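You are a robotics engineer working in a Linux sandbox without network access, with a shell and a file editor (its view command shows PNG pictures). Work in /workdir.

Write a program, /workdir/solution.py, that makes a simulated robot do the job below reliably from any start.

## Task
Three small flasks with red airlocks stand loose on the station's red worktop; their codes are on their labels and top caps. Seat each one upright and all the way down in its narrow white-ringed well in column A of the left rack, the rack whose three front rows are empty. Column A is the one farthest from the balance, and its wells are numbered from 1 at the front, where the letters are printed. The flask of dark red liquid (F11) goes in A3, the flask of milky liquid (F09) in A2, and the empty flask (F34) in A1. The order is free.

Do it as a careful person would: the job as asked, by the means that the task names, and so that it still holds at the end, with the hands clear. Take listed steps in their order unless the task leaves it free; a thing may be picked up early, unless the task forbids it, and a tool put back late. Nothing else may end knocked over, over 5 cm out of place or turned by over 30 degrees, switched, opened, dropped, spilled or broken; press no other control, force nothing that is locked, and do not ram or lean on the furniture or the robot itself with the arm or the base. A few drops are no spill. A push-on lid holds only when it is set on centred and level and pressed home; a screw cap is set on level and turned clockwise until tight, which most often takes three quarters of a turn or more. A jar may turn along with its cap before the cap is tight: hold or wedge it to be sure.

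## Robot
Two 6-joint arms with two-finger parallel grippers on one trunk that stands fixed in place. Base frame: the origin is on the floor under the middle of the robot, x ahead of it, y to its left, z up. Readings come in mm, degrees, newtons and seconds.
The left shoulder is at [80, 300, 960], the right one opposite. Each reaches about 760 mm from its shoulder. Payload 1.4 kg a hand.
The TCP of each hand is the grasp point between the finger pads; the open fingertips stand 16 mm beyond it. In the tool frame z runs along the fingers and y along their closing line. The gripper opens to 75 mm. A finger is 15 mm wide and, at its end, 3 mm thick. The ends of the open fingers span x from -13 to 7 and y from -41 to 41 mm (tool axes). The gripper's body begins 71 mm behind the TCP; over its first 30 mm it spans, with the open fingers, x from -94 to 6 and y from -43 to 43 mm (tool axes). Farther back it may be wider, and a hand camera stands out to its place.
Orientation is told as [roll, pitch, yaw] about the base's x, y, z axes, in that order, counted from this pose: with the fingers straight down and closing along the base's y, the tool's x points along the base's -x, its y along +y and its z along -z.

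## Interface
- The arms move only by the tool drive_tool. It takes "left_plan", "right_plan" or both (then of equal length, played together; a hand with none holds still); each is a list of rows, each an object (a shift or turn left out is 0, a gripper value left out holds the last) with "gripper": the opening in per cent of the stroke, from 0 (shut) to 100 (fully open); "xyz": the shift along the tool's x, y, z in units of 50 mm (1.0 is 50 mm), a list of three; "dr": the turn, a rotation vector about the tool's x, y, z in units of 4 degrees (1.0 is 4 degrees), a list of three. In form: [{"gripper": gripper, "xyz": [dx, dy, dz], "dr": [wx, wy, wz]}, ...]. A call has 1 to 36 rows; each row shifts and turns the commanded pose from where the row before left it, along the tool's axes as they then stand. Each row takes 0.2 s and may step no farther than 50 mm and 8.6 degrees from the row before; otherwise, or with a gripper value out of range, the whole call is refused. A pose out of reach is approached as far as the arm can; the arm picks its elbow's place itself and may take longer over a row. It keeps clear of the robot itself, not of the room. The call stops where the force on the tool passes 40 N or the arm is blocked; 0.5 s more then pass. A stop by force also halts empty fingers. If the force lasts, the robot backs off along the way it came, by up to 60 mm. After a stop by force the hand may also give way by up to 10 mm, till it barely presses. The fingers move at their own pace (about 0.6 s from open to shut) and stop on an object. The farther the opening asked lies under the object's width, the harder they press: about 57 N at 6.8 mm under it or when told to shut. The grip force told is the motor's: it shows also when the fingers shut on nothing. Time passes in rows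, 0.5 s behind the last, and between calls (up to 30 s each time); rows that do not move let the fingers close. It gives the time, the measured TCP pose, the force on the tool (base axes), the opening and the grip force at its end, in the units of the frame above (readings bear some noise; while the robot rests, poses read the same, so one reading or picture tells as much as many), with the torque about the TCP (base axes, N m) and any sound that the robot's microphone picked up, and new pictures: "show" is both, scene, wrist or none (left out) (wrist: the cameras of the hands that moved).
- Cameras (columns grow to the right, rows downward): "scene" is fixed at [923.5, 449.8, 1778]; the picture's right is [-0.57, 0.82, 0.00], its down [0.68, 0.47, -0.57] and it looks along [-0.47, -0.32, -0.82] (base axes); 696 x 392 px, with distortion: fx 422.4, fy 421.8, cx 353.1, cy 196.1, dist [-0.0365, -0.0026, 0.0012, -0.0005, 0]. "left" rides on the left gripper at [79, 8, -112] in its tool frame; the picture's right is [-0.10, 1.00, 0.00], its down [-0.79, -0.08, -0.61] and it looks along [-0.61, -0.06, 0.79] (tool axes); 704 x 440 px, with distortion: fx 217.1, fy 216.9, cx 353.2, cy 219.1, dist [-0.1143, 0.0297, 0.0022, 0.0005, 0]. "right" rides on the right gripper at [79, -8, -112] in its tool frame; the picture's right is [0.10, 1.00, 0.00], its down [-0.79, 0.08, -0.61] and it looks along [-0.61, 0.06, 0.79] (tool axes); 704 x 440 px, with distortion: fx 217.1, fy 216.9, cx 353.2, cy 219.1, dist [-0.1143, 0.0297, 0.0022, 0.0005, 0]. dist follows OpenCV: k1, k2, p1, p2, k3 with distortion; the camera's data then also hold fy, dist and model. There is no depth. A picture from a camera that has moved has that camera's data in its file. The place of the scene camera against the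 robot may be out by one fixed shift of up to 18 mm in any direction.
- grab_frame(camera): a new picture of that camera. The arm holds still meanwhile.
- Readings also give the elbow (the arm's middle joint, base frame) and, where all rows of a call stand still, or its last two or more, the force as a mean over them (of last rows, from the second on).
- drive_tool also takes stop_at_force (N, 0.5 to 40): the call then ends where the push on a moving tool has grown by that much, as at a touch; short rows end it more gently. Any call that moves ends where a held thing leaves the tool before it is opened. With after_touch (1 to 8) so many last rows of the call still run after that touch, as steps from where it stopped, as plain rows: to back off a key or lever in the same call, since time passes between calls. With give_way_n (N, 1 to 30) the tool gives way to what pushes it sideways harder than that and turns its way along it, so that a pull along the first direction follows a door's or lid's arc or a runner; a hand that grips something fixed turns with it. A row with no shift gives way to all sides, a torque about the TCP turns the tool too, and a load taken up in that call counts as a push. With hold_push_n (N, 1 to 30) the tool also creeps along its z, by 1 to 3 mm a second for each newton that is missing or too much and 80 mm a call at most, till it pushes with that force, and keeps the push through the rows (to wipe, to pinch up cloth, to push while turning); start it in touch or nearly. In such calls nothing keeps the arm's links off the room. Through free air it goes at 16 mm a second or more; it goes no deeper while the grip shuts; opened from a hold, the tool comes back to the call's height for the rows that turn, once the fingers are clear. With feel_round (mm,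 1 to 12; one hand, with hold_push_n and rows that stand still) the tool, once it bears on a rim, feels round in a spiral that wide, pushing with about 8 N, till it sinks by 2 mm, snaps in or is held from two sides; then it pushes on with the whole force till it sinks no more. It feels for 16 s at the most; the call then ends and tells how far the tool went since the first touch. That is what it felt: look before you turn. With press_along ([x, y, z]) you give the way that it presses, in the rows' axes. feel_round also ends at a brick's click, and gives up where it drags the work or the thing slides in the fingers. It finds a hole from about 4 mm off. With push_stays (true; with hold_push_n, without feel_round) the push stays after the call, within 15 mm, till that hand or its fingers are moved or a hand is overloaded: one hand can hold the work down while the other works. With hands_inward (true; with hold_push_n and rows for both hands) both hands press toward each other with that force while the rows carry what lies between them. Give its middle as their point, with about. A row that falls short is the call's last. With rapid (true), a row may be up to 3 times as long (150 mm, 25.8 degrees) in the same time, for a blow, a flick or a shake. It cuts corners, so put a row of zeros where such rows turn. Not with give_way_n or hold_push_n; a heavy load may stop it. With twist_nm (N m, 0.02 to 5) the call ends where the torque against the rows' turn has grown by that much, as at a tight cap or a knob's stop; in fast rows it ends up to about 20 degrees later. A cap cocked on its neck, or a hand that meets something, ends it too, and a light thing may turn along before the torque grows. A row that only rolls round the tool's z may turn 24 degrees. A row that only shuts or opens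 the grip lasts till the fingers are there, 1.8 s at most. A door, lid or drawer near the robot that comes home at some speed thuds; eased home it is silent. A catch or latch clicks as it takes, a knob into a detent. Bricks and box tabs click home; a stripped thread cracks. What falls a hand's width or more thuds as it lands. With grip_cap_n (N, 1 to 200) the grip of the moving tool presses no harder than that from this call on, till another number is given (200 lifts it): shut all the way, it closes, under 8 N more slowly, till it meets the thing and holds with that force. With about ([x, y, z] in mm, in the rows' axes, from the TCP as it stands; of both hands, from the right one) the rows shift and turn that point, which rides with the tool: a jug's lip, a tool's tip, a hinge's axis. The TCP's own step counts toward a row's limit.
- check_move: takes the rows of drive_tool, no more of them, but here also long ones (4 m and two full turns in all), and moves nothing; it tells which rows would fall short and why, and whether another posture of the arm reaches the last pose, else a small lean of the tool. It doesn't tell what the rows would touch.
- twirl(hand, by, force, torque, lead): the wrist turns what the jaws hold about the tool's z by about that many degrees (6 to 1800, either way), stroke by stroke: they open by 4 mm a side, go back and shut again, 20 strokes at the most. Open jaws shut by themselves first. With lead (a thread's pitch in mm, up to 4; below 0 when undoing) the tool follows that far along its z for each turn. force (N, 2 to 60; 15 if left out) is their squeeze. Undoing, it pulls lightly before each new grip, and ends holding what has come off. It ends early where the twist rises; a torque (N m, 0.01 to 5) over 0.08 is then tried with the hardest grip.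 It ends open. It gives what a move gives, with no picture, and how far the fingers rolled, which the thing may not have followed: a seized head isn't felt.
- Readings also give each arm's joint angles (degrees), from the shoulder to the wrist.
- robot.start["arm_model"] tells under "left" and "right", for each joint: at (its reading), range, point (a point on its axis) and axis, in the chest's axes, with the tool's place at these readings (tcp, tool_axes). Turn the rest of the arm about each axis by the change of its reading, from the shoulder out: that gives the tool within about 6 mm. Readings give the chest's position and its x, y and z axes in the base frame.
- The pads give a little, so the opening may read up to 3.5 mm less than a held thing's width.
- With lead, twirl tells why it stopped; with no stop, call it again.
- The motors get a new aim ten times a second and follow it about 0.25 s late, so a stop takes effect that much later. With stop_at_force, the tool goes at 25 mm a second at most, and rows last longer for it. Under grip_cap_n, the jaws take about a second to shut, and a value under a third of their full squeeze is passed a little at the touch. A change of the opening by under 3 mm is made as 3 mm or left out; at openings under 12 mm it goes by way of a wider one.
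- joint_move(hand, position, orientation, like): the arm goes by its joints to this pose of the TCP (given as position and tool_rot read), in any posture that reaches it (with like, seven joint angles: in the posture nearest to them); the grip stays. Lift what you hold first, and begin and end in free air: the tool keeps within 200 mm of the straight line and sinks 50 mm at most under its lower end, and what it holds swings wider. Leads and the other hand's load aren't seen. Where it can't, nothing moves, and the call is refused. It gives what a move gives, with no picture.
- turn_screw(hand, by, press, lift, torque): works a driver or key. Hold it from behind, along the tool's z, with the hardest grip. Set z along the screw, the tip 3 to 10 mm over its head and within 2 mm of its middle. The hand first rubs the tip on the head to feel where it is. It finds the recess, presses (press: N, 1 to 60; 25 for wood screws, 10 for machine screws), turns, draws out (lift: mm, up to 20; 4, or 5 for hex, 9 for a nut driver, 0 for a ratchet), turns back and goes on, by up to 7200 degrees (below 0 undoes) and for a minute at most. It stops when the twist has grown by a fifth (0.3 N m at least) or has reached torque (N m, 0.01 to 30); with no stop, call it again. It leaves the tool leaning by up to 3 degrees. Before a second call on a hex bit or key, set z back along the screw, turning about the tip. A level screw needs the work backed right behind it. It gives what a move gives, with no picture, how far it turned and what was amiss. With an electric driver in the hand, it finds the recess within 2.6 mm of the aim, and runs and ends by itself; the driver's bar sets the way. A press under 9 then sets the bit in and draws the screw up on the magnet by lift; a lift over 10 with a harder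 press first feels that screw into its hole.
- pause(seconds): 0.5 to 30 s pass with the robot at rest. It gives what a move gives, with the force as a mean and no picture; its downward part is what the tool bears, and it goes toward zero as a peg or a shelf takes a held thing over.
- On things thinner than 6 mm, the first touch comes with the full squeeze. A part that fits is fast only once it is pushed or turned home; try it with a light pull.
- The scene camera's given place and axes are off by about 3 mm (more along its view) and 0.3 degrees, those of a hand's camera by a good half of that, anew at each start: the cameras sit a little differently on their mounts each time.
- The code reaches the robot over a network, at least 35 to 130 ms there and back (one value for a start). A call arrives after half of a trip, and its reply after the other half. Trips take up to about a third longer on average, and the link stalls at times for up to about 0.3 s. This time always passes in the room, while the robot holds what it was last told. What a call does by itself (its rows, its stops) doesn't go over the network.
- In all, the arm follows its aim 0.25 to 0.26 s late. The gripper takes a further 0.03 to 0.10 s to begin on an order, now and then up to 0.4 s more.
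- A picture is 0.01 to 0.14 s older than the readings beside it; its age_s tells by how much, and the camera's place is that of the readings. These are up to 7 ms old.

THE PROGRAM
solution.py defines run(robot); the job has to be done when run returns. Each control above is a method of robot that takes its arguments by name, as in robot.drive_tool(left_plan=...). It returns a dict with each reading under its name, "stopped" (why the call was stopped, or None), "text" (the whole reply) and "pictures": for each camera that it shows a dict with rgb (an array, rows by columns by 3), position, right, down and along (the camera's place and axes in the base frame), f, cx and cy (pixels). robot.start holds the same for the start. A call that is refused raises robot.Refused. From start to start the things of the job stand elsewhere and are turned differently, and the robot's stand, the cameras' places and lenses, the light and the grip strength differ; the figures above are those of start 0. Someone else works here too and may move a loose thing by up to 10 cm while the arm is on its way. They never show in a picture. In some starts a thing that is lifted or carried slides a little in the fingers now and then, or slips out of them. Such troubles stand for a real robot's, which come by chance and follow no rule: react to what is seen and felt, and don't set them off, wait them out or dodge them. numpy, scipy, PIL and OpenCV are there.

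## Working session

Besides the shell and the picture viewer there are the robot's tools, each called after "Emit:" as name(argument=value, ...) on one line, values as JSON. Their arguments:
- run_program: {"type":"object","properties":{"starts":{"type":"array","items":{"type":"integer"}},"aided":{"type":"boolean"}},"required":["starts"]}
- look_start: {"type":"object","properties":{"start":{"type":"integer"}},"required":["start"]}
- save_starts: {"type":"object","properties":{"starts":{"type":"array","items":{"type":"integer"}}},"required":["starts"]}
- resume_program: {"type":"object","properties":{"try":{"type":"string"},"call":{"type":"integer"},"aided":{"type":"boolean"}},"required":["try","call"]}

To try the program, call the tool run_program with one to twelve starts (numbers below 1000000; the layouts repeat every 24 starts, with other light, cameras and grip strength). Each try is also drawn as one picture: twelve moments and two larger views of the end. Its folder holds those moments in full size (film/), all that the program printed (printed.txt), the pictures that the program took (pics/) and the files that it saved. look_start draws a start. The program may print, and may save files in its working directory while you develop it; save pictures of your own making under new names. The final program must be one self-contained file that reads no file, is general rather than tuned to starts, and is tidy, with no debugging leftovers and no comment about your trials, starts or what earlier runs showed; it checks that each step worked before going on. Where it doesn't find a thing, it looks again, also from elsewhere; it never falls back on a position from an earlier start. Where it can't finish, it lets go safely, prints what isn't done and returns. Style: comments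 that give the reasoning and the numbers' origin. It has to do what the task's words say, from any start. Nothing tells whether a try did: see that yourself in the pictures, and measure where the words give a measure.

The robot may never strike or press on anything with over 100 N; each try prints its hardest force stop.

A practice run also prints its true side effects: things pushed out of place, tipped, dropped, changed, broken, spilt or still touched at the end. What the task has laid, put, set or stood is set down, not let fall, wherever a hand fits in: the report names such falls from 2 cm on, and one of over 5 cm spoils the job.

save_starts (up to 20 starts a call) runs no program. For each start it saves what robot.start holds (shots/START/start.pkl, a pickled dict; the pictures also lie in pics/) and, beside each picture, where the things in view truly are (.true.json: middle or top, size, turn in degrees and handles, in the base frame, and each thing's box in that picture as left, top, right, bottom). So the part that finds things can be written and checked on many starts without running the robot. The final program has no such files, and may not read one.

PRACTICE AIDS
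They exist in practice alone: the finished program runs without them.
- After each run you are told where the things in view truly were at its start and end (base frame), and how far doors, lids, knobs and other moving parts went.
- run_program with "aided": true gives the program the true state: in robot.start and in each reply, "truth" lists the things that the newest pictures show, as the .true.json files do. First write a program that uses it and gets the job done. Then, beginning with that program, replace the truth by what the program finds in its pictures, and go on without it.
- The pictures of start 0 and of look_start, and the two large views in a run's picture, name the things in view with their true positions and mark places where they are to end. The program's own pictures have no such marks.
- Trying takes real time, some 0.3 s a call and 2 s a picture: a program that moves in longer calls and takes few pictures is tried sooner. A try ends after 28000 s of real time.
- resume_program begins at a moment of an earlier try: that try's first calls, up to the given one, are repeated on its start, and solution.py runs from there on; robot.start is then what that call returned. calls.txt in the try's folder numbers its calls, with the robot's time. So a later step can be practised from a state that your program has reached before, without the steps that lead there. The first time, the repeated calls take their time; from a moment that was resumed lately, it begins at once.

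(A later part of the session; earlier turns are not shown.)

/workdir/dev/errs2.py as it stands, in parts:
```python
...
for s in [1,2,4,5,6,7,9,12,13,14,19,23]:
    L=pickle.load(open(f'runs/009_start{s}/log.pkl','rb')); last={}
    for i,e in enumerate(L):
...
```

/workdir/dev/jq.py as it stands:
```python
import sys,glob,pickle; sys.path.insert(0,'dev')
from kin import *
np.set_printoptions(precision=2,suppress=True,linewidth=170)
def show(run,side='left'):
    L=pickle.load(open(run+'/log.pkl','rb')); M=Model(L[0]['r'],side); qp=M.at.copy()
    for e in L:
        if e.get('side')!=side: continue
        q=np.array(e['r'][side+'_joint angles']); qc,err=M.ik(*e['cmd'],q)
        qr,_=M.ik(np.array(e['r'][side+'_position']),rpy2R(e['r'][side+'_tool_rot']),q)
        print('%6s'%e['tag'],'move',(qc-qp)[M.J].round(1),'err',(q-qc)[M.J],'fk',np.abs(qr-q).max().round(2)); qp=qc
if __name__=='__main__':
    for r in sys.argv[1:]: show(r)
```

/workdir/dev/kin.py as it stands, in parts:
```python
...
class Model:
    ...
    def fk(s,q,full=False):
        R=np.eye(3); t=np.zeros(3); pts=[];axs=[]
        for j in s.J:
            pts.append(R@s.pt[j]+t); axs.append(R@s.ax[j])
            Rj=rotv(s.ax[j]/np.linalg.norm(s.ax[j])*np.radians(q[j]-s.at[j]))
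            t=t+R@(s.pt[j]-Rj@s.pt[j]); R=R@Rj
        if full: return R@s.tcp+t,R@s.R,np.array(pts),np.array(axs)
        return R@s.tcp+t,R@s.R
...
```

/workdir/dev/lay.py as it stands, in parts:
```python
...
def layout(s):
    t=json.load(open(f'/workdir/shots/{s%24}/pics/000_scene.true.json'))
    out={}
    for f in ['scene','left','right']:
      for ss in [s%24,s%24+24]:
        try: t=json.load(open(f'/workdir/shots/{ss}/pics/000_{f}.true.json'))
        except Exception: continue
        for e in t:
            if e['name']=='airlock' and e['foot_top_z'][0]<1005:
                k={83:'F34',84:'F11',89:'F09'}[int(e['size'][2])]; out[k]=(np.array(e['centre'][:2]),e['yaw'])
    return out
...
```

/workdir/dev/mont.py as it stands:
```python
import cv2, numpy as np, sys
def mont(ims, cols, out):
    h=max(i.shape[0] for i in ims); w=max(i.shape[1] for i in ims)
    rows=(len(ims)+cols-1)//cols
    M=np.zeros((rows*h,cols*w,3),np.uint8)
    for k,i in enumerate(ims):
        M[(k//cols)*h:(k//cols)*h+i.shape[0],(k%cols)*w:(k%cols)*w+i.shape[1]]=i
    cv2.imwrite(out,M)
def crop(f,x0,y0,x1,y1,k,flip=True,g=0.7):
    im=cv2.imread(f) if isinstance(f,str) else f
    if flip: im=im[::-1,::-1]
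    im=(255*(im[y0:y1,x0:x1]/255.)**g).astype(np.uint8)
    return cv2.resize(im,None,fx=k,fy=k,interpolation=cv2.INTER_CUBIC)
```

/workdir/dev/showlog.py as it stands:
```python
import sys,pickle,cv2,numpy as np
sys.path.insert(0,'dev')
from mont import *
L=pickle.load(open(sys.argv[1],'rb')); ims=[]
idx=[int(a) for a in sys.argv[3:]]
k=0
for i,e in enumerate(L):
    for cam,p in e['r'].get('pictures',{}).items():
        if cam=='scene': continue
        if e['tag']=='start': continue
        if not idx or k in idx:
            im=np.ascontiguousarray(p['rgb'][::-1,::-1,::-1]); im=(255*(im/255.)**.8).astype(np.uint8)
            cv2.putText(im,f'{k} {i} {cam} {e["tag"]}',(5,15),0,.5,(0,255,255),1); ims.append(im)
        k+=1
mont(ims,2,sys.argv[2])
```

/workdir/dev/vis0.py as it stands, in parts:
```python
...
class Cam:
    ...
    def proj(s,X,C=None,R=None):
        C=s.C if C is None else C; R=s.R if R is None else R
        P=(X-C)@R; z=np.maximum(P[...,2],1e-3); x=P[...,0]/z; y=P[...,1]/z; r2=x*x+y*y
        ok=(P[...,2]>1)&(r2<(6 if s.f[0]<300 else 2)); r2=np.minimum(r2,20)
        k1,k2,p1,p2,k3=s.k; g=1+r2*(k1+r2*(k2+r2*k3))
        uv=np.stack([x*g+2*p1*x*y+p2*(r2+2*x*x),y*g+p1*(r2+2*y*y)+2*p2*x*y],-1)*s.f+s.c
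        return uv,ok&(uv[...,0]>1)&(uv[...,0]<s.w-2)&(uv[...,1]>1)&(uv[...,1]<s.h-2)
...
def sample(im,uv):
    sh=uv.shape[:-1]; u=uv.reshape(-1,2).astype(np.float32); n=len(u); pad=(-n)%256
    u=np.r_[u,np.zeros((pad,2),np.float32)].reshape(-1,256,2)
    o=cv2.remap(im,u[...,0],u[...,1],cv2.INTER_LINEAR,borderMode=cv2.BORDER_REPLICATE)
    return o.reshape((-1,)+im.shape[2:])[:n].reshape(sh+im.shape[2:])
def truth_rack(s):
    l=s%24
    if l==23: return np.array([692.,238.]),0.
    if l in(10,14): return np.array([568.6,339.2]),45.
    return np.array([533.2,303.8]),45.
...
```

```bash
cd /workdir; cat shots/0/pics/000_left.true.json | head -c 400; echo; sed -i "s/        for e in t:/        for e in (t if isinstance(t,list) else t.get('things',[])):/" dev/lay.py; python dev/lay.py | tail -24; python dev/jq.py runs/007_start0 runs/008_start0
```

```text
{"time_s": 0.0, "things": [{"name": "small fermentation flask", "centre": [516.0, -97.0, 939.0], "size": [58.0, 80.0, 159.0], "yaw": -30.0, "tilt": 0, "foot_top_z": [860.0, 1019.0], "box": [-107, 411, 74, 511]}, {"name": "left rack well A3", "top": [659.0, 430.0, 893.0], "size": [64.0, 64.0], "yaw": -45.0}, {"name": "small fermentation flask", "centre": [407.0, 46.0, 939.0], "size": [58.0, 80.0, 1
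0 F11 uv(-285,-269) r603 az-40 y-30| F09 uv(-262,-98) r436 az-35 y-70| F34 uv(-181,43) r329 az-17 y19| [307, 300, 884] [396, -303, 884]
1 F11 uv(-217,-286) r630 az-34 y-2| F09 uv(-222,-55) r404 az-28 y46| F34 uv(-233,48) r302 az-25 y113| [306, 299, 885] [399, -298, 884]
2 F11 uv(-232,-260) r601 az-35 y-64| F09 uv(-281,-142) r477 az-38 y-109| F34 uv(-275,63) r276 az-32 y-165| [309, 300, 886] [397, -302, 884]
3 F11 uv(-132,-268) r634 az-26 y-57| F09 uv(-197,-155) r506 az-29 y-8| F34 uv(-175,-14) r382 az-20 y65| [307, 303, 885] [398, -303, 884]
4 F11 uv(-267,-314) r649 az-39 y77| F09 uv(-242,-213) r553 az-35 y159| F34 uv(-263,78) r264 az-29 y16| [305, 300, 886] [398, -301, 886]
5 F11 uv(-305,-295) r627 az-42 y111| F09 uv(-108,-138) r522 az-19 y-75| F34 uv(-276,46) r293 az-33 y-2| [306, 303, 885] [398, -300, 884]
6 F11 uv(-293,-229) r563 az-40 y-17| F09 uv(-163,-79) r446 az-22 y-72| F34 uv(-145,65) r329 az-9 y-143| [289, 377, 888] [397, -300, 883]
7 F11 uv(-293,-326) r659 az-41 y-140| F09 uv(-129,-118) r495 az-20 y-68| F34 uv(-262,-39) r379 az-33 y-130| [306, 302, 887] [398, -300, 886]
8 F11 uv(-272,-360) r695 az-40 y86| F09 uv(-214,-90) r439 az-29 y-153| F34 uv(-225,19) r333 az-25 y-132| [306, 301, 887] [400, -301, 887]
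9 F11 uv(-110,-347) r716 az-26 y-44| F09 uv(-301,-164) r497 az-41 y-148| F34 uv(-152,-9) r388 az-16 y-171| [304, 302, 886] [397, -300, 885]
10 F11 uv(-215,-285) r640 az-29 y-131| F09 uv(-201,-146) r513 az-24 y6| F34 uv(-179,-8) r399 az-13 y-59| [306, 302, 885] [398, -298, 884]
11 F11 uv(-217,-317) r660 az-35 y-66| F09 uv(-288,-45) r380 az-38 y-20| F34 uv(-165,42) r337 az-14 y-60| [290, 376, 887] [398, -299, 884]
12 F11 uv(-117,-273) r643 az-25 y44| F09 uv(-293,-80) r415 az-39 y-22| F34 uv(-115,-111) r496 az-18 y-70| [306, 298, 884] [398, -300, 884]
13 F11 uv(-146,-413) r769 az-31 y52| F09 uv(-285,-187) r522 az-39 y-68| F34 uv(-165,-77) r444 az-22 y-121| [306, 298, 885] [398, -301, 885]
14 F11 uv(-297,-248) r587 az-36 y-86| F09 uv(-188,-184) r553 az-24 y-163| F34 uv(-183,-22) r409 az-15 y-105| [306, 300, 885] [398, -302, 884]
15 F11 uv(-282,-310) r644 az-40 y135| F09 uv(-209,-120) r470 az-29 y-124| F34 uv(-189,53) r316 az-17 y-83| [293, 377, 886] [398, -300, 886]
16 F11 uv(-242,-198) r538 az-35 y-43| F09 uv(-130,-162) r536 az-22 y-88| F34 uv(-286,72) r265 az-34 y38| [306, 299, 885] [396, -299, 884]
17 F11 uv(-154,-242) r602 az-27 y-39| F09 uv(-245,-123) r464 az-33 y162| F34 uv(-199,22) r339 az-21 y15| [308, 299, 885] [397, -300, 885]
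18 F11 uv(-260,-304) r640 az-38 y178| F09 uv(-206,-84) r436 az-27 y-176| F34 uv(-120,31) r371 az-9 y-117| [293, 378, 885] [396, -298, 884]
19 F11 uv(-273,-171) r507 az-38 y177| F09 uv(-158,-108) r475 az-23 y74| F34 uv(-167,17) r358 az-17 y104| [306, 300, 885] [398, -300, 884]
20 F11 uv(-238,-336) r675 az-37 y-24| F09 uv(-110,-146) r529 az-20 y35| F34 uv(-215,-92) r441 az-29 y-58| [307, 300, 886] [398, -298, 885]
21 F11 uv(-145,-384) r741 az-30 y-97| F09 uv(-208,-93) r444 az-28 y-144| F34 uv(-282,17) r320 az-35 y145| [307, 300, 885] [399, -302, 885]
22 F11 uv(-280,-212) r547 az-39 y65| F09 uv(-262,-116) r454 az-35 y-116| F34 uv(-153,13) r368 az-15 y-39| [302, 300, 888] [398, -303, 885]
23 F11 uv(-198,-345) r595 az-43 y-173| F09 uv(-300,-71) r358 az-22 y23| F34 uv(-236,48) r396 az-2 y152| [380, 407, 890] [399, -300, 886]
    up move [ -0.   -4.2 -21.   25.1  -0.   -0. ] err [0.05 0.48 0.3  0.13 0.   0.05] fk 0.06
    hi move [  0.2 -22.5 -13.7  -5.5   0.4   0.3] err [ 0.13  0.52 -0.2   0.79  0.02  0.02] fk 0.11
   pre move [ 16.3 -15.6  28.5 -28.1  -1.3   0.1] err [ 0.14  0.36 -0.52  0.47  0.38  0.46] fk 0.13
  pre2 move [  0.1   7.3  11.1 -18.4   0.1   0.1] err [ 0.13 -0.07 -0.59  0.57  0.29  0.31] fk 0.08
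   fix move [-0.1  0.1  0.6 -0.6 -0.2 -0.3] err [ 0.1  -0.16 -0.6   0.95  0.3   0.31] fk 0.06
    at move [ 0.1 -0.5 10.3 -9.9  0.2  0.3] err [ 0.23 -0.03 -0.22  0.35  0.29  0.11] fk 0.12
   fix move [-0.1 -0.   0.2 -0.3 -0.2 -0. ] err [ 0.38 -0.02 -0.43  0.55  0.47  0.13] fk 0.1
  grip move [-0. -0.  0. -0. -0.  0.] err [ 0.28 -0.02 -0.33  0.55  0.37  0.13] fk 0.18
  lift move [-0.   0.  -6.8  6.8 -0.  -0. ] err [0.18 0.25 1.21 1.25 0.27 0.03] fk 0.15
  lift move [  0.    5.  -25.   20.1   0.    0. ] err [ 0.18  0.18  0.83  1.39  0.17 -0.07] fk 0.05
 hover move [-17.   29.4 -22.1  -7.2  -0.3  -0.3] err [ 0.23 -0.03  1.34  1.99 -0.41 -0.37] fk 0.12
   fix move [-0.2  0.2 -1.4 -2.   0.6  0.4] err [ 0.42 -0.16  1.66  1.91  0.03 -0.23] fk 0.05
  down move [ 0.  -1.1  5.5 -4.4 -0.  -0. ] err [ 0.32  0.85  0.26  2.49  0.03 -0.13] fk 0.11
  down move [ 0.  -0.8  5.  -4.2  0.   0. ] err [ 0.22  0.24 -0.67  2.94  0.13 -0.13] fk 0.04
  down move [-0.  -0.5  4.6 -4.2  0.  -0. ] err [ 0.12 -0.89 -1.21  1.6  -0.17 -0.13] fk 0.08
  down move [-0.  -0.2  4.3 -4.1 -0.   0. ] err [ 0.02 -1.8  -1.81 -0.39 -0.27 -0.03] fk 0.03
  down move [ 0.   0.1  4.  -4.1  0.   0. ] err [ 0.02 -2.39 -2.3  -3.01 -0.27  0.07] fk 0.06
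     s move [ -1.6   3.1 -45.  -18.2  -1.5   0. ] err [ 0.37 -0.14  1.4   1.14  0.57  0.19] fk 0.03
     s move [ 0.2 -1.8  3.4 -1.7  0.2  0.1] err [0.18 1.34 0.27 2.09 0.41 0.1 ] fk 0.07
     s move [ 0.2  0.5 -1.8  1.4  0.1  0.1] err [0.11 0.84 1.12 1.54 0.26 0.02] fk 0.13
     s move [ 0.   0.1  0.1 -0.2  0.   0. ] err [ 0.08  0.76  1.03  1.72  0.23 -0.  ] fk 0.07
     s move [ 0.1 -0.1  0.7 -0.6  0.1  0. ] err [ 0.12  0.82  0.38  2.31  0.18 -0.03] fk 0.04
     s move [-0.1 -0.2  1.2 -1.  -0.1 -0. ] err [ 0.19  1.03 -0.33  2.5   0.25  0.01] fk 0.07
     d move [-0.  -0.9  4.4 -3.5 -0.  -0. ] err [ 0.09  1.43 -0.28  2.66  0.25  0.01] fk 0.07
     d move [ 0.  -0.7  4.  -3.4  0.  -0. ] err [-0.01  0.81 -0.62  1.52  0.25  0.01] fk 0.07
     d move [-0.  -0.5  3.8 -3.3 -0.  -0. ] err [ 0.09  0.09 -1.2   0.4   0.25  0.01] fk 0.11
       move [  0.    2.7 -14.8  12.1   0.    0. ] err [ 0.09 -0.29  1.32  1.37  0.25  0.01] fk 0.07
     s move [-1.3 -4.   6.  -1.9 -1.1 -0.6] err [ 0.4   1.26 -0.06  2.58  0.68  0.45] fk 0.15
     s move [-0.4  0.7 -2.   1.3 -0.3 -0.2] err [0.28 0.68 1.11 1.77 0.61 0.44] fk 0.1
     s move [ 0.1 -0.1  0.4 -0.2  0.1  0.1] err [0.17 0.83 0.72 2.02 0.52 0.39] fk 0.07
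     s move [ 0.1 -0.3  0.9 -0.7  0.1  0.1] err [ 0.17  1.   -0.11  2.38  0.53  0.33] fk 0.06
     s move [ 0.  -0.6  1.7 -1.1  0.   0. ] err [ 0.16  1.39 -0.05  2.53  0.52  0.33] fk 0.06
     s move [ 0.   0.4 -1.1  0.6  0.   0. ] err [0.15 0.96 0.93 1.89 0.51 0.33] fk 0.07
     d move [ 0.  -0.9  4.3 -3.4 -0.  -0. ] err [ 0.15  1.33 -0.25  2.79  0.41  0.33] fk 0.07
     d move [-0.  -0.7  4.  -3.3  0.   0. ] err [ 0.05  0.8  -0.44  1.81  0.41  0.33] fk 0.11
     d move [-0.  -0.5  3.7 -3.3  0.   0. ] err [ 0.05 -0.11 -0.78  0.47  0.31  0.23] fk 0.11
       move [ -0.    2.6 -14.6  12.   -0.    0. ] err [-0.05  0.06  1.01  1.4   0.31  0.23] fk 0.13
     s move [ 2.5 -1.1  2.9 -1.9  2.2  1.2] err [-0.23  1.02  0.03  2.47 -0.34 -0.3 ] fk 0.09
     s move [ 0.2  0.6 -1.3  0.7  0.2  0.1] err [-0.25  0.43  1.2   1.78 -0.34 -0.31] fk 0.09
     s move [ 0.   0.4 -0.6  0.1  0.   0. ] err [-0.3   0.22  1.05  1.64 -0.28 -0.33] fk 0.07
     s move [ 0.  -0.8  2.1 -1.4  0.   0. ] err [-0.13  0.87  0.04  2.2  -0.2  -0.25] fk 0.07
     s move [-0.2 -0.5  1.  -0.5 -0.1 -0.1] err [-0.16  1.26  0.39  2.26 -0.05 -0.26] fk 0.06
     s move [-0.   0.8 -1.8  1.1 -0.  -0. ] err [-0.04  0.6   1.31  1.5  -0.04 -0.26] fk 0.1
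     d move [ 0.  -0.9  4.3 -3.4  0.   0. ] err [-0.14  1.29  0.22  2.3  -0.04 -0.26] fk 0.11
     d move [ 0.  -0.7  4.  -3.3  0.   0. ] err [-0.04  0.97  0.11  2.22  0.26 -0.26] fk 0.08
     d move [ 0.  -0.5  3.8 -3.3  0.  -0. ] err [-0.14  1.17  0.15  2.39  0.26 -0.26] fk 0.11
       move [ -0.    2.7 -14.7  12.   -0.   -0. ] err [-0.04  0.69  1.41  0.91  0.26 -0.26] fk 0.1
     s move [-0.8 -1.9  2.4 -0.5 -0.7 -0.4] err [0.05 0.91 0.59 1.61 0.35 0.04] fk 0.18
     s move [-0.3 -0.3  1.4 -1.1 -0.3 -0.1] err [-0.04  1.14  0.19  2.37  0.31  0.19] fk 0.05
     s move [ 0.   0.8 -0.9  0.2  0.   0. ] err [-0.08  0.48  1.14  2.18  0.28  0.17] fk 0.09
     s move [ 0.   0.7 -0.6 -0.1  0.   0. ] err [-0.1  -0.17  1.6   2.18  0.27  0.16] fk 0.13
     s move [ 0.   0.2  0.5 -0.7  0.   0. ] err [-0.03 -0.21  1.04  2.37  0.24  0.15] fk 0.22
     s move [-0.1 -0.6  1.9 -1.3 -0.1 -0. ] err [-0.06  0.26  0.46  2.18  0.3   0.18] fk 0.18
     d move [ 0.  -0.8  4.2 -3.4  0.   0. ] err [-0.06  1.06  0.3   2.54  0.3   0.18] fk 0.1
     d move [-0.  -0.6  3.9 -3.3 -0.  -0. ] err [ 0.04  0.06 -0.39  2.73  0.2   0.18] fk 0.05
     d move [ 0.  -0.4  3.7 -3.2 -0.   0. ] err [-0.06 -0.92 -0.75  1.57  0.    0.18] fk 0.07
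       move [  0.    2.4 -14.2  11.9  -0.    0. ] err [-0.06 -0.29  1.78  1.01  0.    0.18] fk 0.08
     s move [-0.2 -0.   0.2 -0.1 -0.2 -0.1] err [ 0.12 -0.05  1.32  1.23  0.16  0.27] fk 0.1
     s move [-0.1 -0.3  0.8 -0.5 -0.1 -0. ] err [0.11 0.23 0.57 1.7  0.13 0.31] fk 0.07
     s move [ 0.  -0.4  1.2 -0.8  0.   0. ] err [0.08 0.63 0.42 2.15 0.11 0.3 ] fk 0.07
     s move [ 0.   0.5 -0.9  0.4  0.   0. ] err [0.06 0.1  1.36 1.74 0.09 0.29] fk 0.06
     s move [-0.   0.4 -0.5  0.1 -0.  -0. ] err [-0.04 -0.22  1.74  1.68  0.09  0.29] fk 0.06
     s move [ 0.1  0.2 -0.  -0.2  0.1  0.1] err [-0.04 -0.02  1.45  1.88  0.    0.24] fk 0.05
     d move [-0.  -0.9  4.2 -3.4 -0.   0. ] err [-0.14  0.73  0.2   2.27  0.    0.24] fk 0.06
     d move [ 0.  -0.6  4.  -3.3  0.   0. ] err [-0.24  0.37  0.04  2.39 -0.1   0.24] fk 0.07
     d move [ 0.  -0.5  3.7 -3.3  0.  -0. ] err [-0.24 -0.77 -0.58  2.65 -0.1   0.24] fk 0.05
     d move [-0.  -0.3  3.5 -3.2 -0.   0. ] err [-0.14 -1.49 -0.88  0.76 -0.2   0.24] fk 0.07
     d move [ 0.  -0.1  3.3 -3.2  0.   0. ] err [-0.24 -2.08 -1.48 -0.84 -0.3   0.24] fk 0.1
     d move [-0.   0.1  3.1 -3.2 -0.  -0. ] err [-0.14 -2.74 -1.69 -2.67 -0.3   0.24] fk 0.08
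     d move [ 0.   0.2  2.9 -3.2  0.  -0. ] err [-0.24 -3.07 -2.13 -4.9  -0.3   0.24] fk 0.14
     d move [ 0.   0.4  2.8 -3.2  0.   0. ] err [-0.24 -0.47 -0.81 -3.43 -0.8   0.34] fk 0.1
       move [-0.  0. -0.  0. -0. -0.] err [-0.24 -0.47 -0.91 -3.63 -0.9   0.34] fk 0.13
       move [ -0.    3.1 -33.5  30.4  -0.   -0. ] err [ -1.14  -7.25  12.31 -10.36  -1.7    0.24] fk 0.07
```

```bash
cd /workdir; cat > dev/t1.py <<'E'
import sys; sys.path.insert(0,'dev')
from lay import *
np.set_printoptions(precision=1,suppress=True,linewidth=170)
for s in [0,3,7,11,23,47]:
  st=pickle.load(open(f'shots/{s}/start.pkl','rb'))
  for side in ['left','right']:
    M=Model(st,side); p,R,pts,axs=M.fk(np.array([0,0,0,0,0,90,0.]),True); print(s,side,p,pts[[0,1,2,3,4]].ravel(),st['chest position'])
pic=st['pictures']['left']; print({k:v for k,v in pic.items() if k!='rgb'}); print(st['left_position'],st['left_tool_rot']); print(list(st))
print(pickle.load(open('dev/g.pkl','rb')))
O=pickle.load(open('dev/errs2.pkl','rb')); print(list(O.items())[0])
E
python dev/t1.py
```

```text
0 left [  64.1  299.9 1709.4] [  60.   299.9  919.2   80.   299.9  960.1   80.1  299.9 1224.1   20.   299.9 1469.   -19.4  299.9 1543. ] [0.0, -0.1, 960.1]
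0 right [  64.1 -300.2 1709.4] [  60.  -300.1  919.2   80.  -300.1  960.1   80.  -300.  1224.1   20.1 -300.1 1469.1  -19.5 -300.1 1543.2] [0.0, -0.1, 960.1]
3 left [  64.1  299.9 1709.3] [  60.   299.9  919.1   80.   299.9  960.    80.   299.9 1224.    20.1  299.9 1469.   -19.4  299.9 1543. ] [0.0, -0.1, 960.0]
3 right [  64.1 -300.1 1709.3] [  60.  -300.1  919.1   80.  -300.1  960.    80.  -300.1 1224.    20.  -300.1 1469.1  -19.4 -300.1 1543.1] [0.0, -0.1, 960.0]
7 left [  64.2  300.1 1709.4] [  60.1  300.1  919.2   80.1  300.1  960.1   80.2  300.1 1224.1   20.2  300.1 1469.1  -19.3  300.  1543. ] [0.1, 0.1, 960.1]
7 right [  64.  -299.9 1709.5] [  60.1 -299.9  919.2   80.1 -299.9  960.1   80.1 -299.9 1224.1   20.  -299.9 1469.1  -19.5 -299.9 1543.1] [0.1, 0.1, 960.1]
11 left [  63.8  300.  1709.4] [  59.8  300.   919.1   79.8  300.   960.    79.8  299.9 1224.    19.8  300.  1469.1  -19.6  300.  1543.1] [-0.2, -0.0, 960.0]
11 right [  63.7 -300.  1709.2] [  59.8 -300.   919.1   79.8 -300.   960.    79.8 -300.  1223.9   19.7 -299.9 1469.   -19.8 -300.  1543. ] [-0.2, -0.0, 960.0]
23 left [  64.1  300.  1709.2] [  60.1  300.   919.    80.1  299.9  959.9   80.1  300.  1223.9   20.1  300.  1468.9  -19.5  300.  1542.9] [0.1, 0.0, 959.9]
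23 right [  64.  -300.  1709.3] [  60.1 -300.   919.    80.1 -300.   959.9   80.1 -300.  1223.9   20.  -299.9 1468.9  -19.5 -300.  1543. ] [0.1, 0.0, 959.9]
47 left [  63.8  300.2 1709.2] [  59.8  300.2  919.    79.8  300.1  959.9   79.8  300.2 1223.9   19.8  300.2 1469.   -19.7  300.2 1543. ] [-0.2, 0.2, 959.9]
47 right [  63.9 -299.8 1709.3] [  59.8 -299.8  919.    79.8 -299.8  959.9   79.8 -299.8 1223.9   19.8 -299.8 1469.   -19.6 -299.8 1542.9] [-0.2, 0.2, 959.9]
{'position': array([ 299.4,  416.7, 1003.7]), 'right': array([0.1, 1. , 0. ]), 'down': array([ 0.8, -0.1,  0.6]), 'along': array([ 0.6, -0.1, -0.8]), 'f': 217.1, 'cx': 353.2, 'cy': 219.1, 'fy': 216.9, 'dist': array([-0.1,  0. ,  0. ,  0. ,  0. ]), 'model': 'radial', 'age_s': 0.099}
[379.5, 408.5, 891.9] [0.3, -0.2, -0.5]
['stopped', 'text', 'time_s', 'left_position', 'left_tool_rot', 'left_ft_force', 'left_wrist_torque', 'left_width', 'left_gripper_force', 'left_joint angles', 'left_elbow', 'right_position', 'right_tool_rot', 'right_ft_force', 'right_wrist_torque', 'right_width', 'right_gripper_force', 'right_joint angles', 'right_elbow', 'chest position', 'chest axes', 'pictures', 'arm_model']
({'pitch': 89.0, 'w': array([[ 43.3, 955. ],
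       [ 43.1, 954.3],
       [ 32.7, 955. ],
       [ 32.9, 948.2]]), 'b': array([[ 43.7, 955.2],
       [ 43.4, 953.7],
       [ 40.8, 955.3],
       [ 40.9, 936.2]])}, [<vis0.Cam object at 0x7fc95bc08ad0>, <vis0.Cam object at 0x7fc949329bd0>, <vis0.Cam object at 0x7fc949329e50>, <vis0.Cam object at 0x7fc949aebe10>, <vis0.Cam object at 0x7fc9493bc050>, <vis0.Cam object at 0x7fc95bd8dc70>, <vis0.Cam object at 0x7fc94938c7c0>, <vis0.Cam object at 0x7fc94938c5a0>, <vis0.Cam object at 0x7fc95bdca650>, <vis0.Cam object at 0x7fc96361e950>, <vis0.Cam object at 0x7fc94934de50>, <vis0.Cam object at 0x7fc94934e030>, <vis0.Cam object at 0x7fc94a7920b0>, <vis0.Cam object at 0x7fc94935a190>])
((1, 5), {'side': 'right', 'q': array([ 39.9, -11.7,   0. ,  69.3,  77.8,  90.1,   0.3]), 'dp': array([ 6.1, -1.5, -1.3]), 'dr': array([-0.1,  0. ,  0. ]), 'frac': np.float64(0.4720496894409938), 'tot': np.int64(966), 'C': array([-614.6, -119.8, 1230.3]), 'R': array([[ 0. ,  0.2,  1. ],
       [ 1. ,  0.1, -0. ],
       [-0.1,  1. , -0.2]]), 'Rt': array([[-0.6, -0.6,  0.5],
       [-0.5,  0.8,  0.4],
       [-0.7,  0. , -0.7]])})
```

```bash
cd /workdir; python dev/showlog.py runs/007_start0/log.pkl dev/a.png; python -c "
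import cv2; print(cv2.imread('/workdir/dev/a.png').shape)"
```

```text
(3520, 1408, 3)
```

View /workdir/dev/a.png

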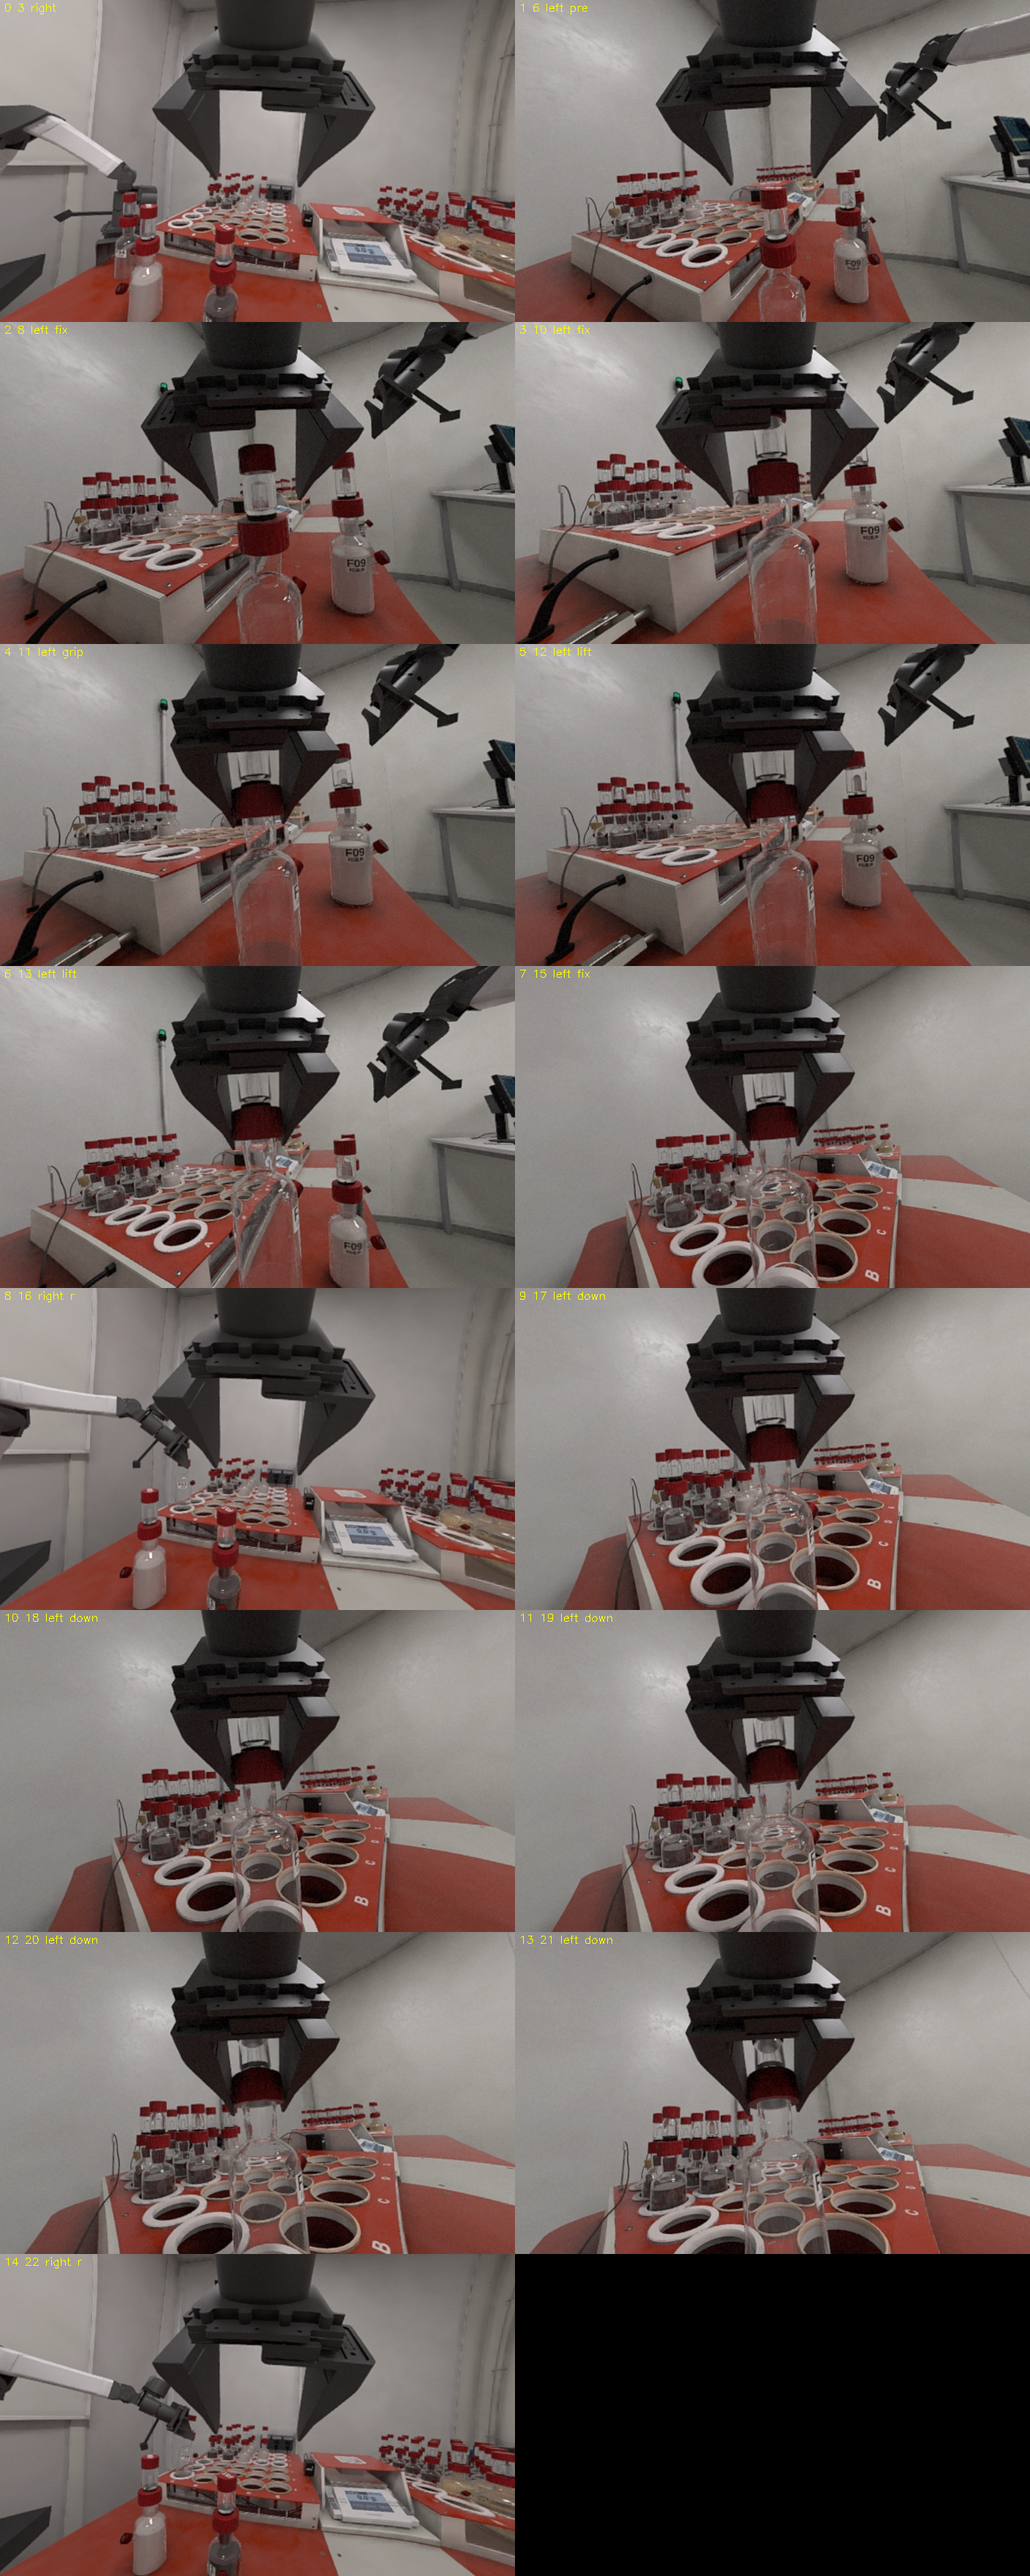

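```bash
cd /workdir; cat > dev/t2.py <<'E'
import sys; sys.path.insert(0,'dev')
from lay import *
from mont import *
np.set_printoptions(precision=2,suppress=True,linewidth=170)
O=pickle.load(open('dev/errs2.pkl','rb'))
ims=[]
for s in [1,2,4,5,6,7,9,12,13,14,19]:
    L=pickle.load(open(f'runs/009_start{s}/log.pkl','rb')); o,a=truth_rack(s); Rz=Rot.from_euler('z',a,degrees=True).as_matrix()
    lay=layout(s); out={k:[] for k in ['collar','cap','table','ring','F11','F09','F34']}
    for (s2,i),e in O.items():
        if s2!=s or e['side']!='left' or i not in(9,10,16): continue
        c=Cam(L[i]['r']['pictures']['left']); c.C,c.R=e['C'],e['R']; im=cv2.GaussianBlur(c.rgb.astype(np.float32),(0,0),1)
        def at(k,X):
            u,ok=c.proj(np.array([X],float))
            if ok[0]: out[k].append(sample(im,u)[0])
        for k,(p,y) in lay.items():
            P=Rz.T@np.r_[p-o,0]; d=c.C-P; d[2]=0; d/=np.linalg.norm(d)
            at('collar',P+22*d+[0,0,1013]); at('cap',P+16*d+[0,0,1077]); at(k,P+29*d+[0,0,885])
            at('table',P+[60,0,860]); at('table',P+[0,-60,860])
        for j in range(3): at('ring',[89*j,38,957]); at('ring',[89*j-38,0,957])
        if i==10:
            f=im+6; ch=(f[...,0]-f[...,1])/(f[...,0]+f[...,1]); pu=(f[...,2]-f[...,1])/(f[...,0]+f[...,1])
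            ims.append(np.concatenate([c.rgb[::-1,::-1,::-1][200:,150:550],np.repeat(np.clip(ch*350,0,255)[::-1,::-1][200:,150:550,None],3,2).astype(np.uint8),np.repeat(np.clip(128+pu*1000,0,255)[::-1,::-1][200:,150:550,None],3,2).astype(np.uint8)],1))
    print(s,*[f'{k} {np.median(v,0).round().astype(int)}' for k,v in out.items() if v])
mont(ims[:6],1,'dev/a.png')
E
python dev/t2.py
```

```text
1 collar [49  9 10] cap [68 30 28] table [81 30 28] ring [162 157 156] F11 [25  7  6] F09 [71 52 50]
2 collar [58 13 13] cap [76 37 36] table [90 36 32] ring [193 187 191] F11 [54 14 14] F09 [81 62 60]
4 collar [47  7  6] cap [66 34 31] table [80 37 33] ring [173 161 152] F11 [32 16 12] F09 [72 34 31]
5 collar [54  9  8] cap [70 43 40] table [57 40 35] ring [168 153 150] F11 [59 13 14] F09 [85 64 60]
6 collar [57  8  7] cap [79 36 29] table [83 20 13] ring [191 174 159] F11 [31  9  7] F09 [97 71 60]
7 collar [50 11  9] cap [67 34 32] table [90 38 27] ring [169 162 159] F11 [28  8  7] F09 [85 67 62] F34 [87 48 42]
9 collar [58  9 10] cap [73 31 32] table [91 36 29] ring [185 179 186] F11 [29  9  8] F09 [83 66 64]
12 collar [44  7  6] cap [67 42 40] table [72 46 43] ring [162 152 146] F11 [23  4  3] F09 [70 52 46] F34 [75 36 30]
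13 collar [54  8  8] cap [79 36 34] table [88 35 26] ring [180 172 170] F11 [30 10  8] F09 [84 65 59] F34 [86 37 31]
14 collar [52 10 10] cap [62 31 31] table [85 29 21] ring [163 156 155] F11 [21  8  6] F09 [83 64 61] F34 [78 36 31]
19 collar [51  8  6] cap [68 41 34] table [80 27 17] ring [174 157 143] F11 [25  6  4] F09 [81 56 47]
```

View /workdir/dev/a.png

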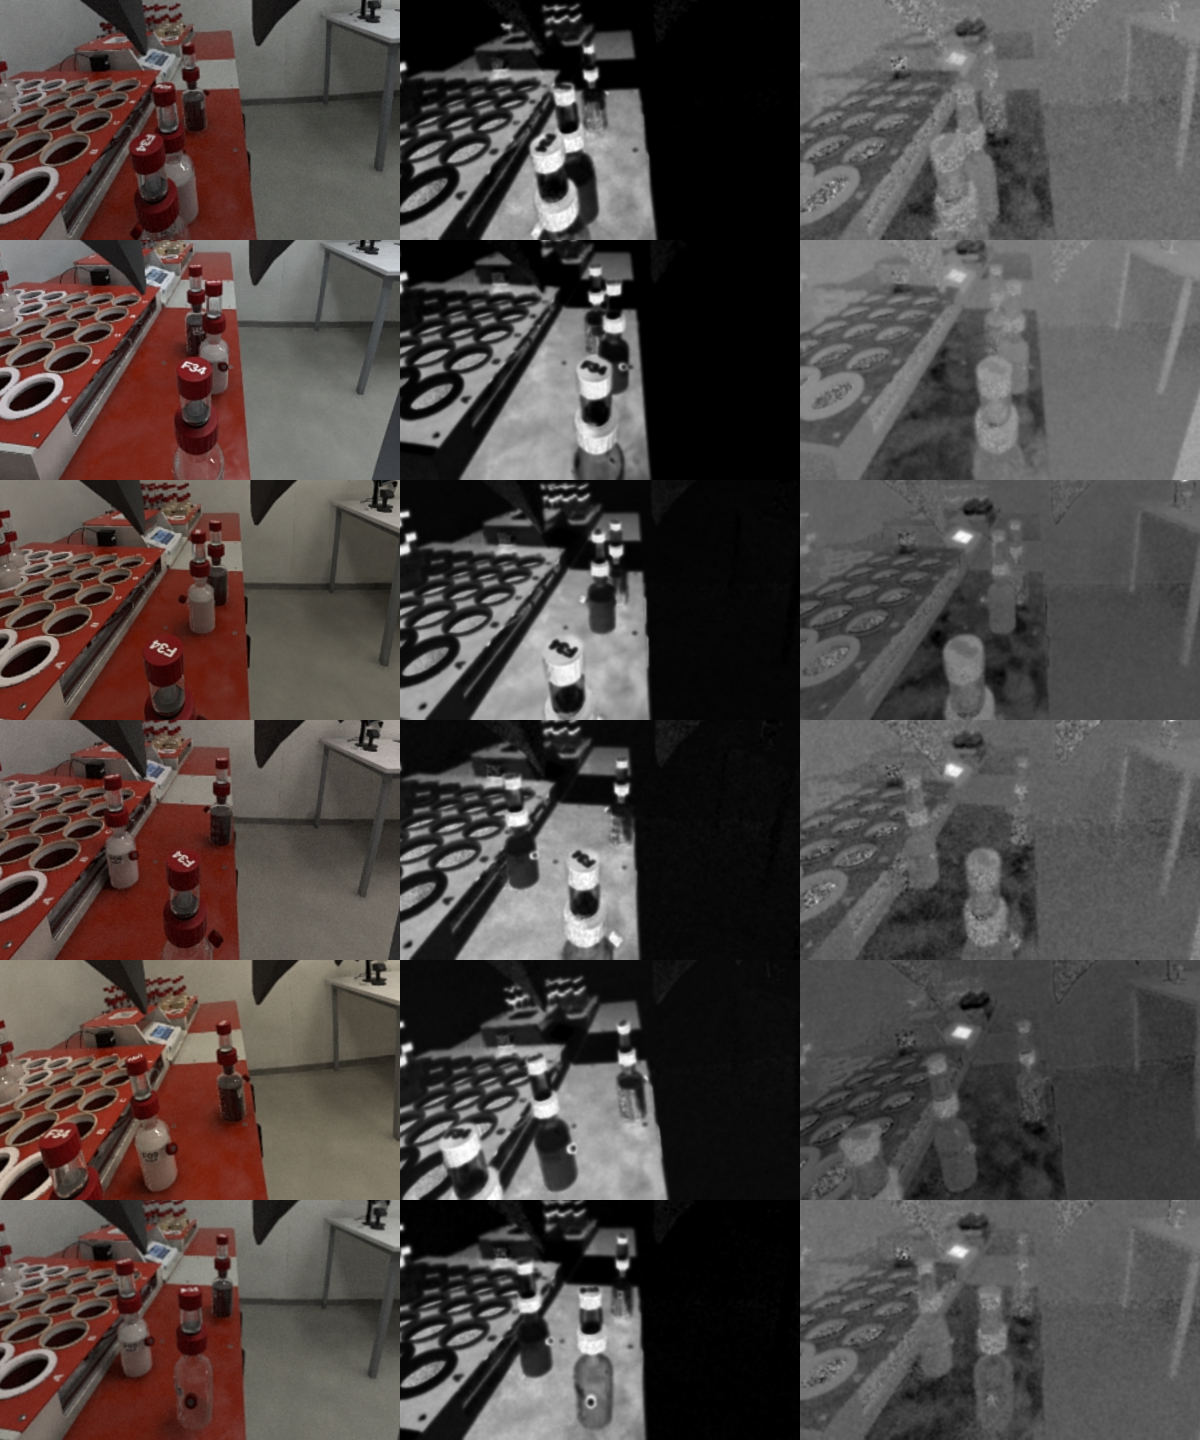

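```bash
cd /workdir; cat > dev/t3.py <<'E'
import sys,pickle; sys.path.insert(0,'dev')
from mont import *
L=pickle.load(open('runs/007_start0/log.pkl','rb'))
ims=[crop(L[i]['r']['pictures']['left']['rgb'][...,::-1],280,y,430,y+230,3,g=.5) for i,y in [(8,150),(10,100),(11,100)]]
mont(ims,3,'dev/a.png')
E
python dev/t3.py
```

```text
(no output)
```

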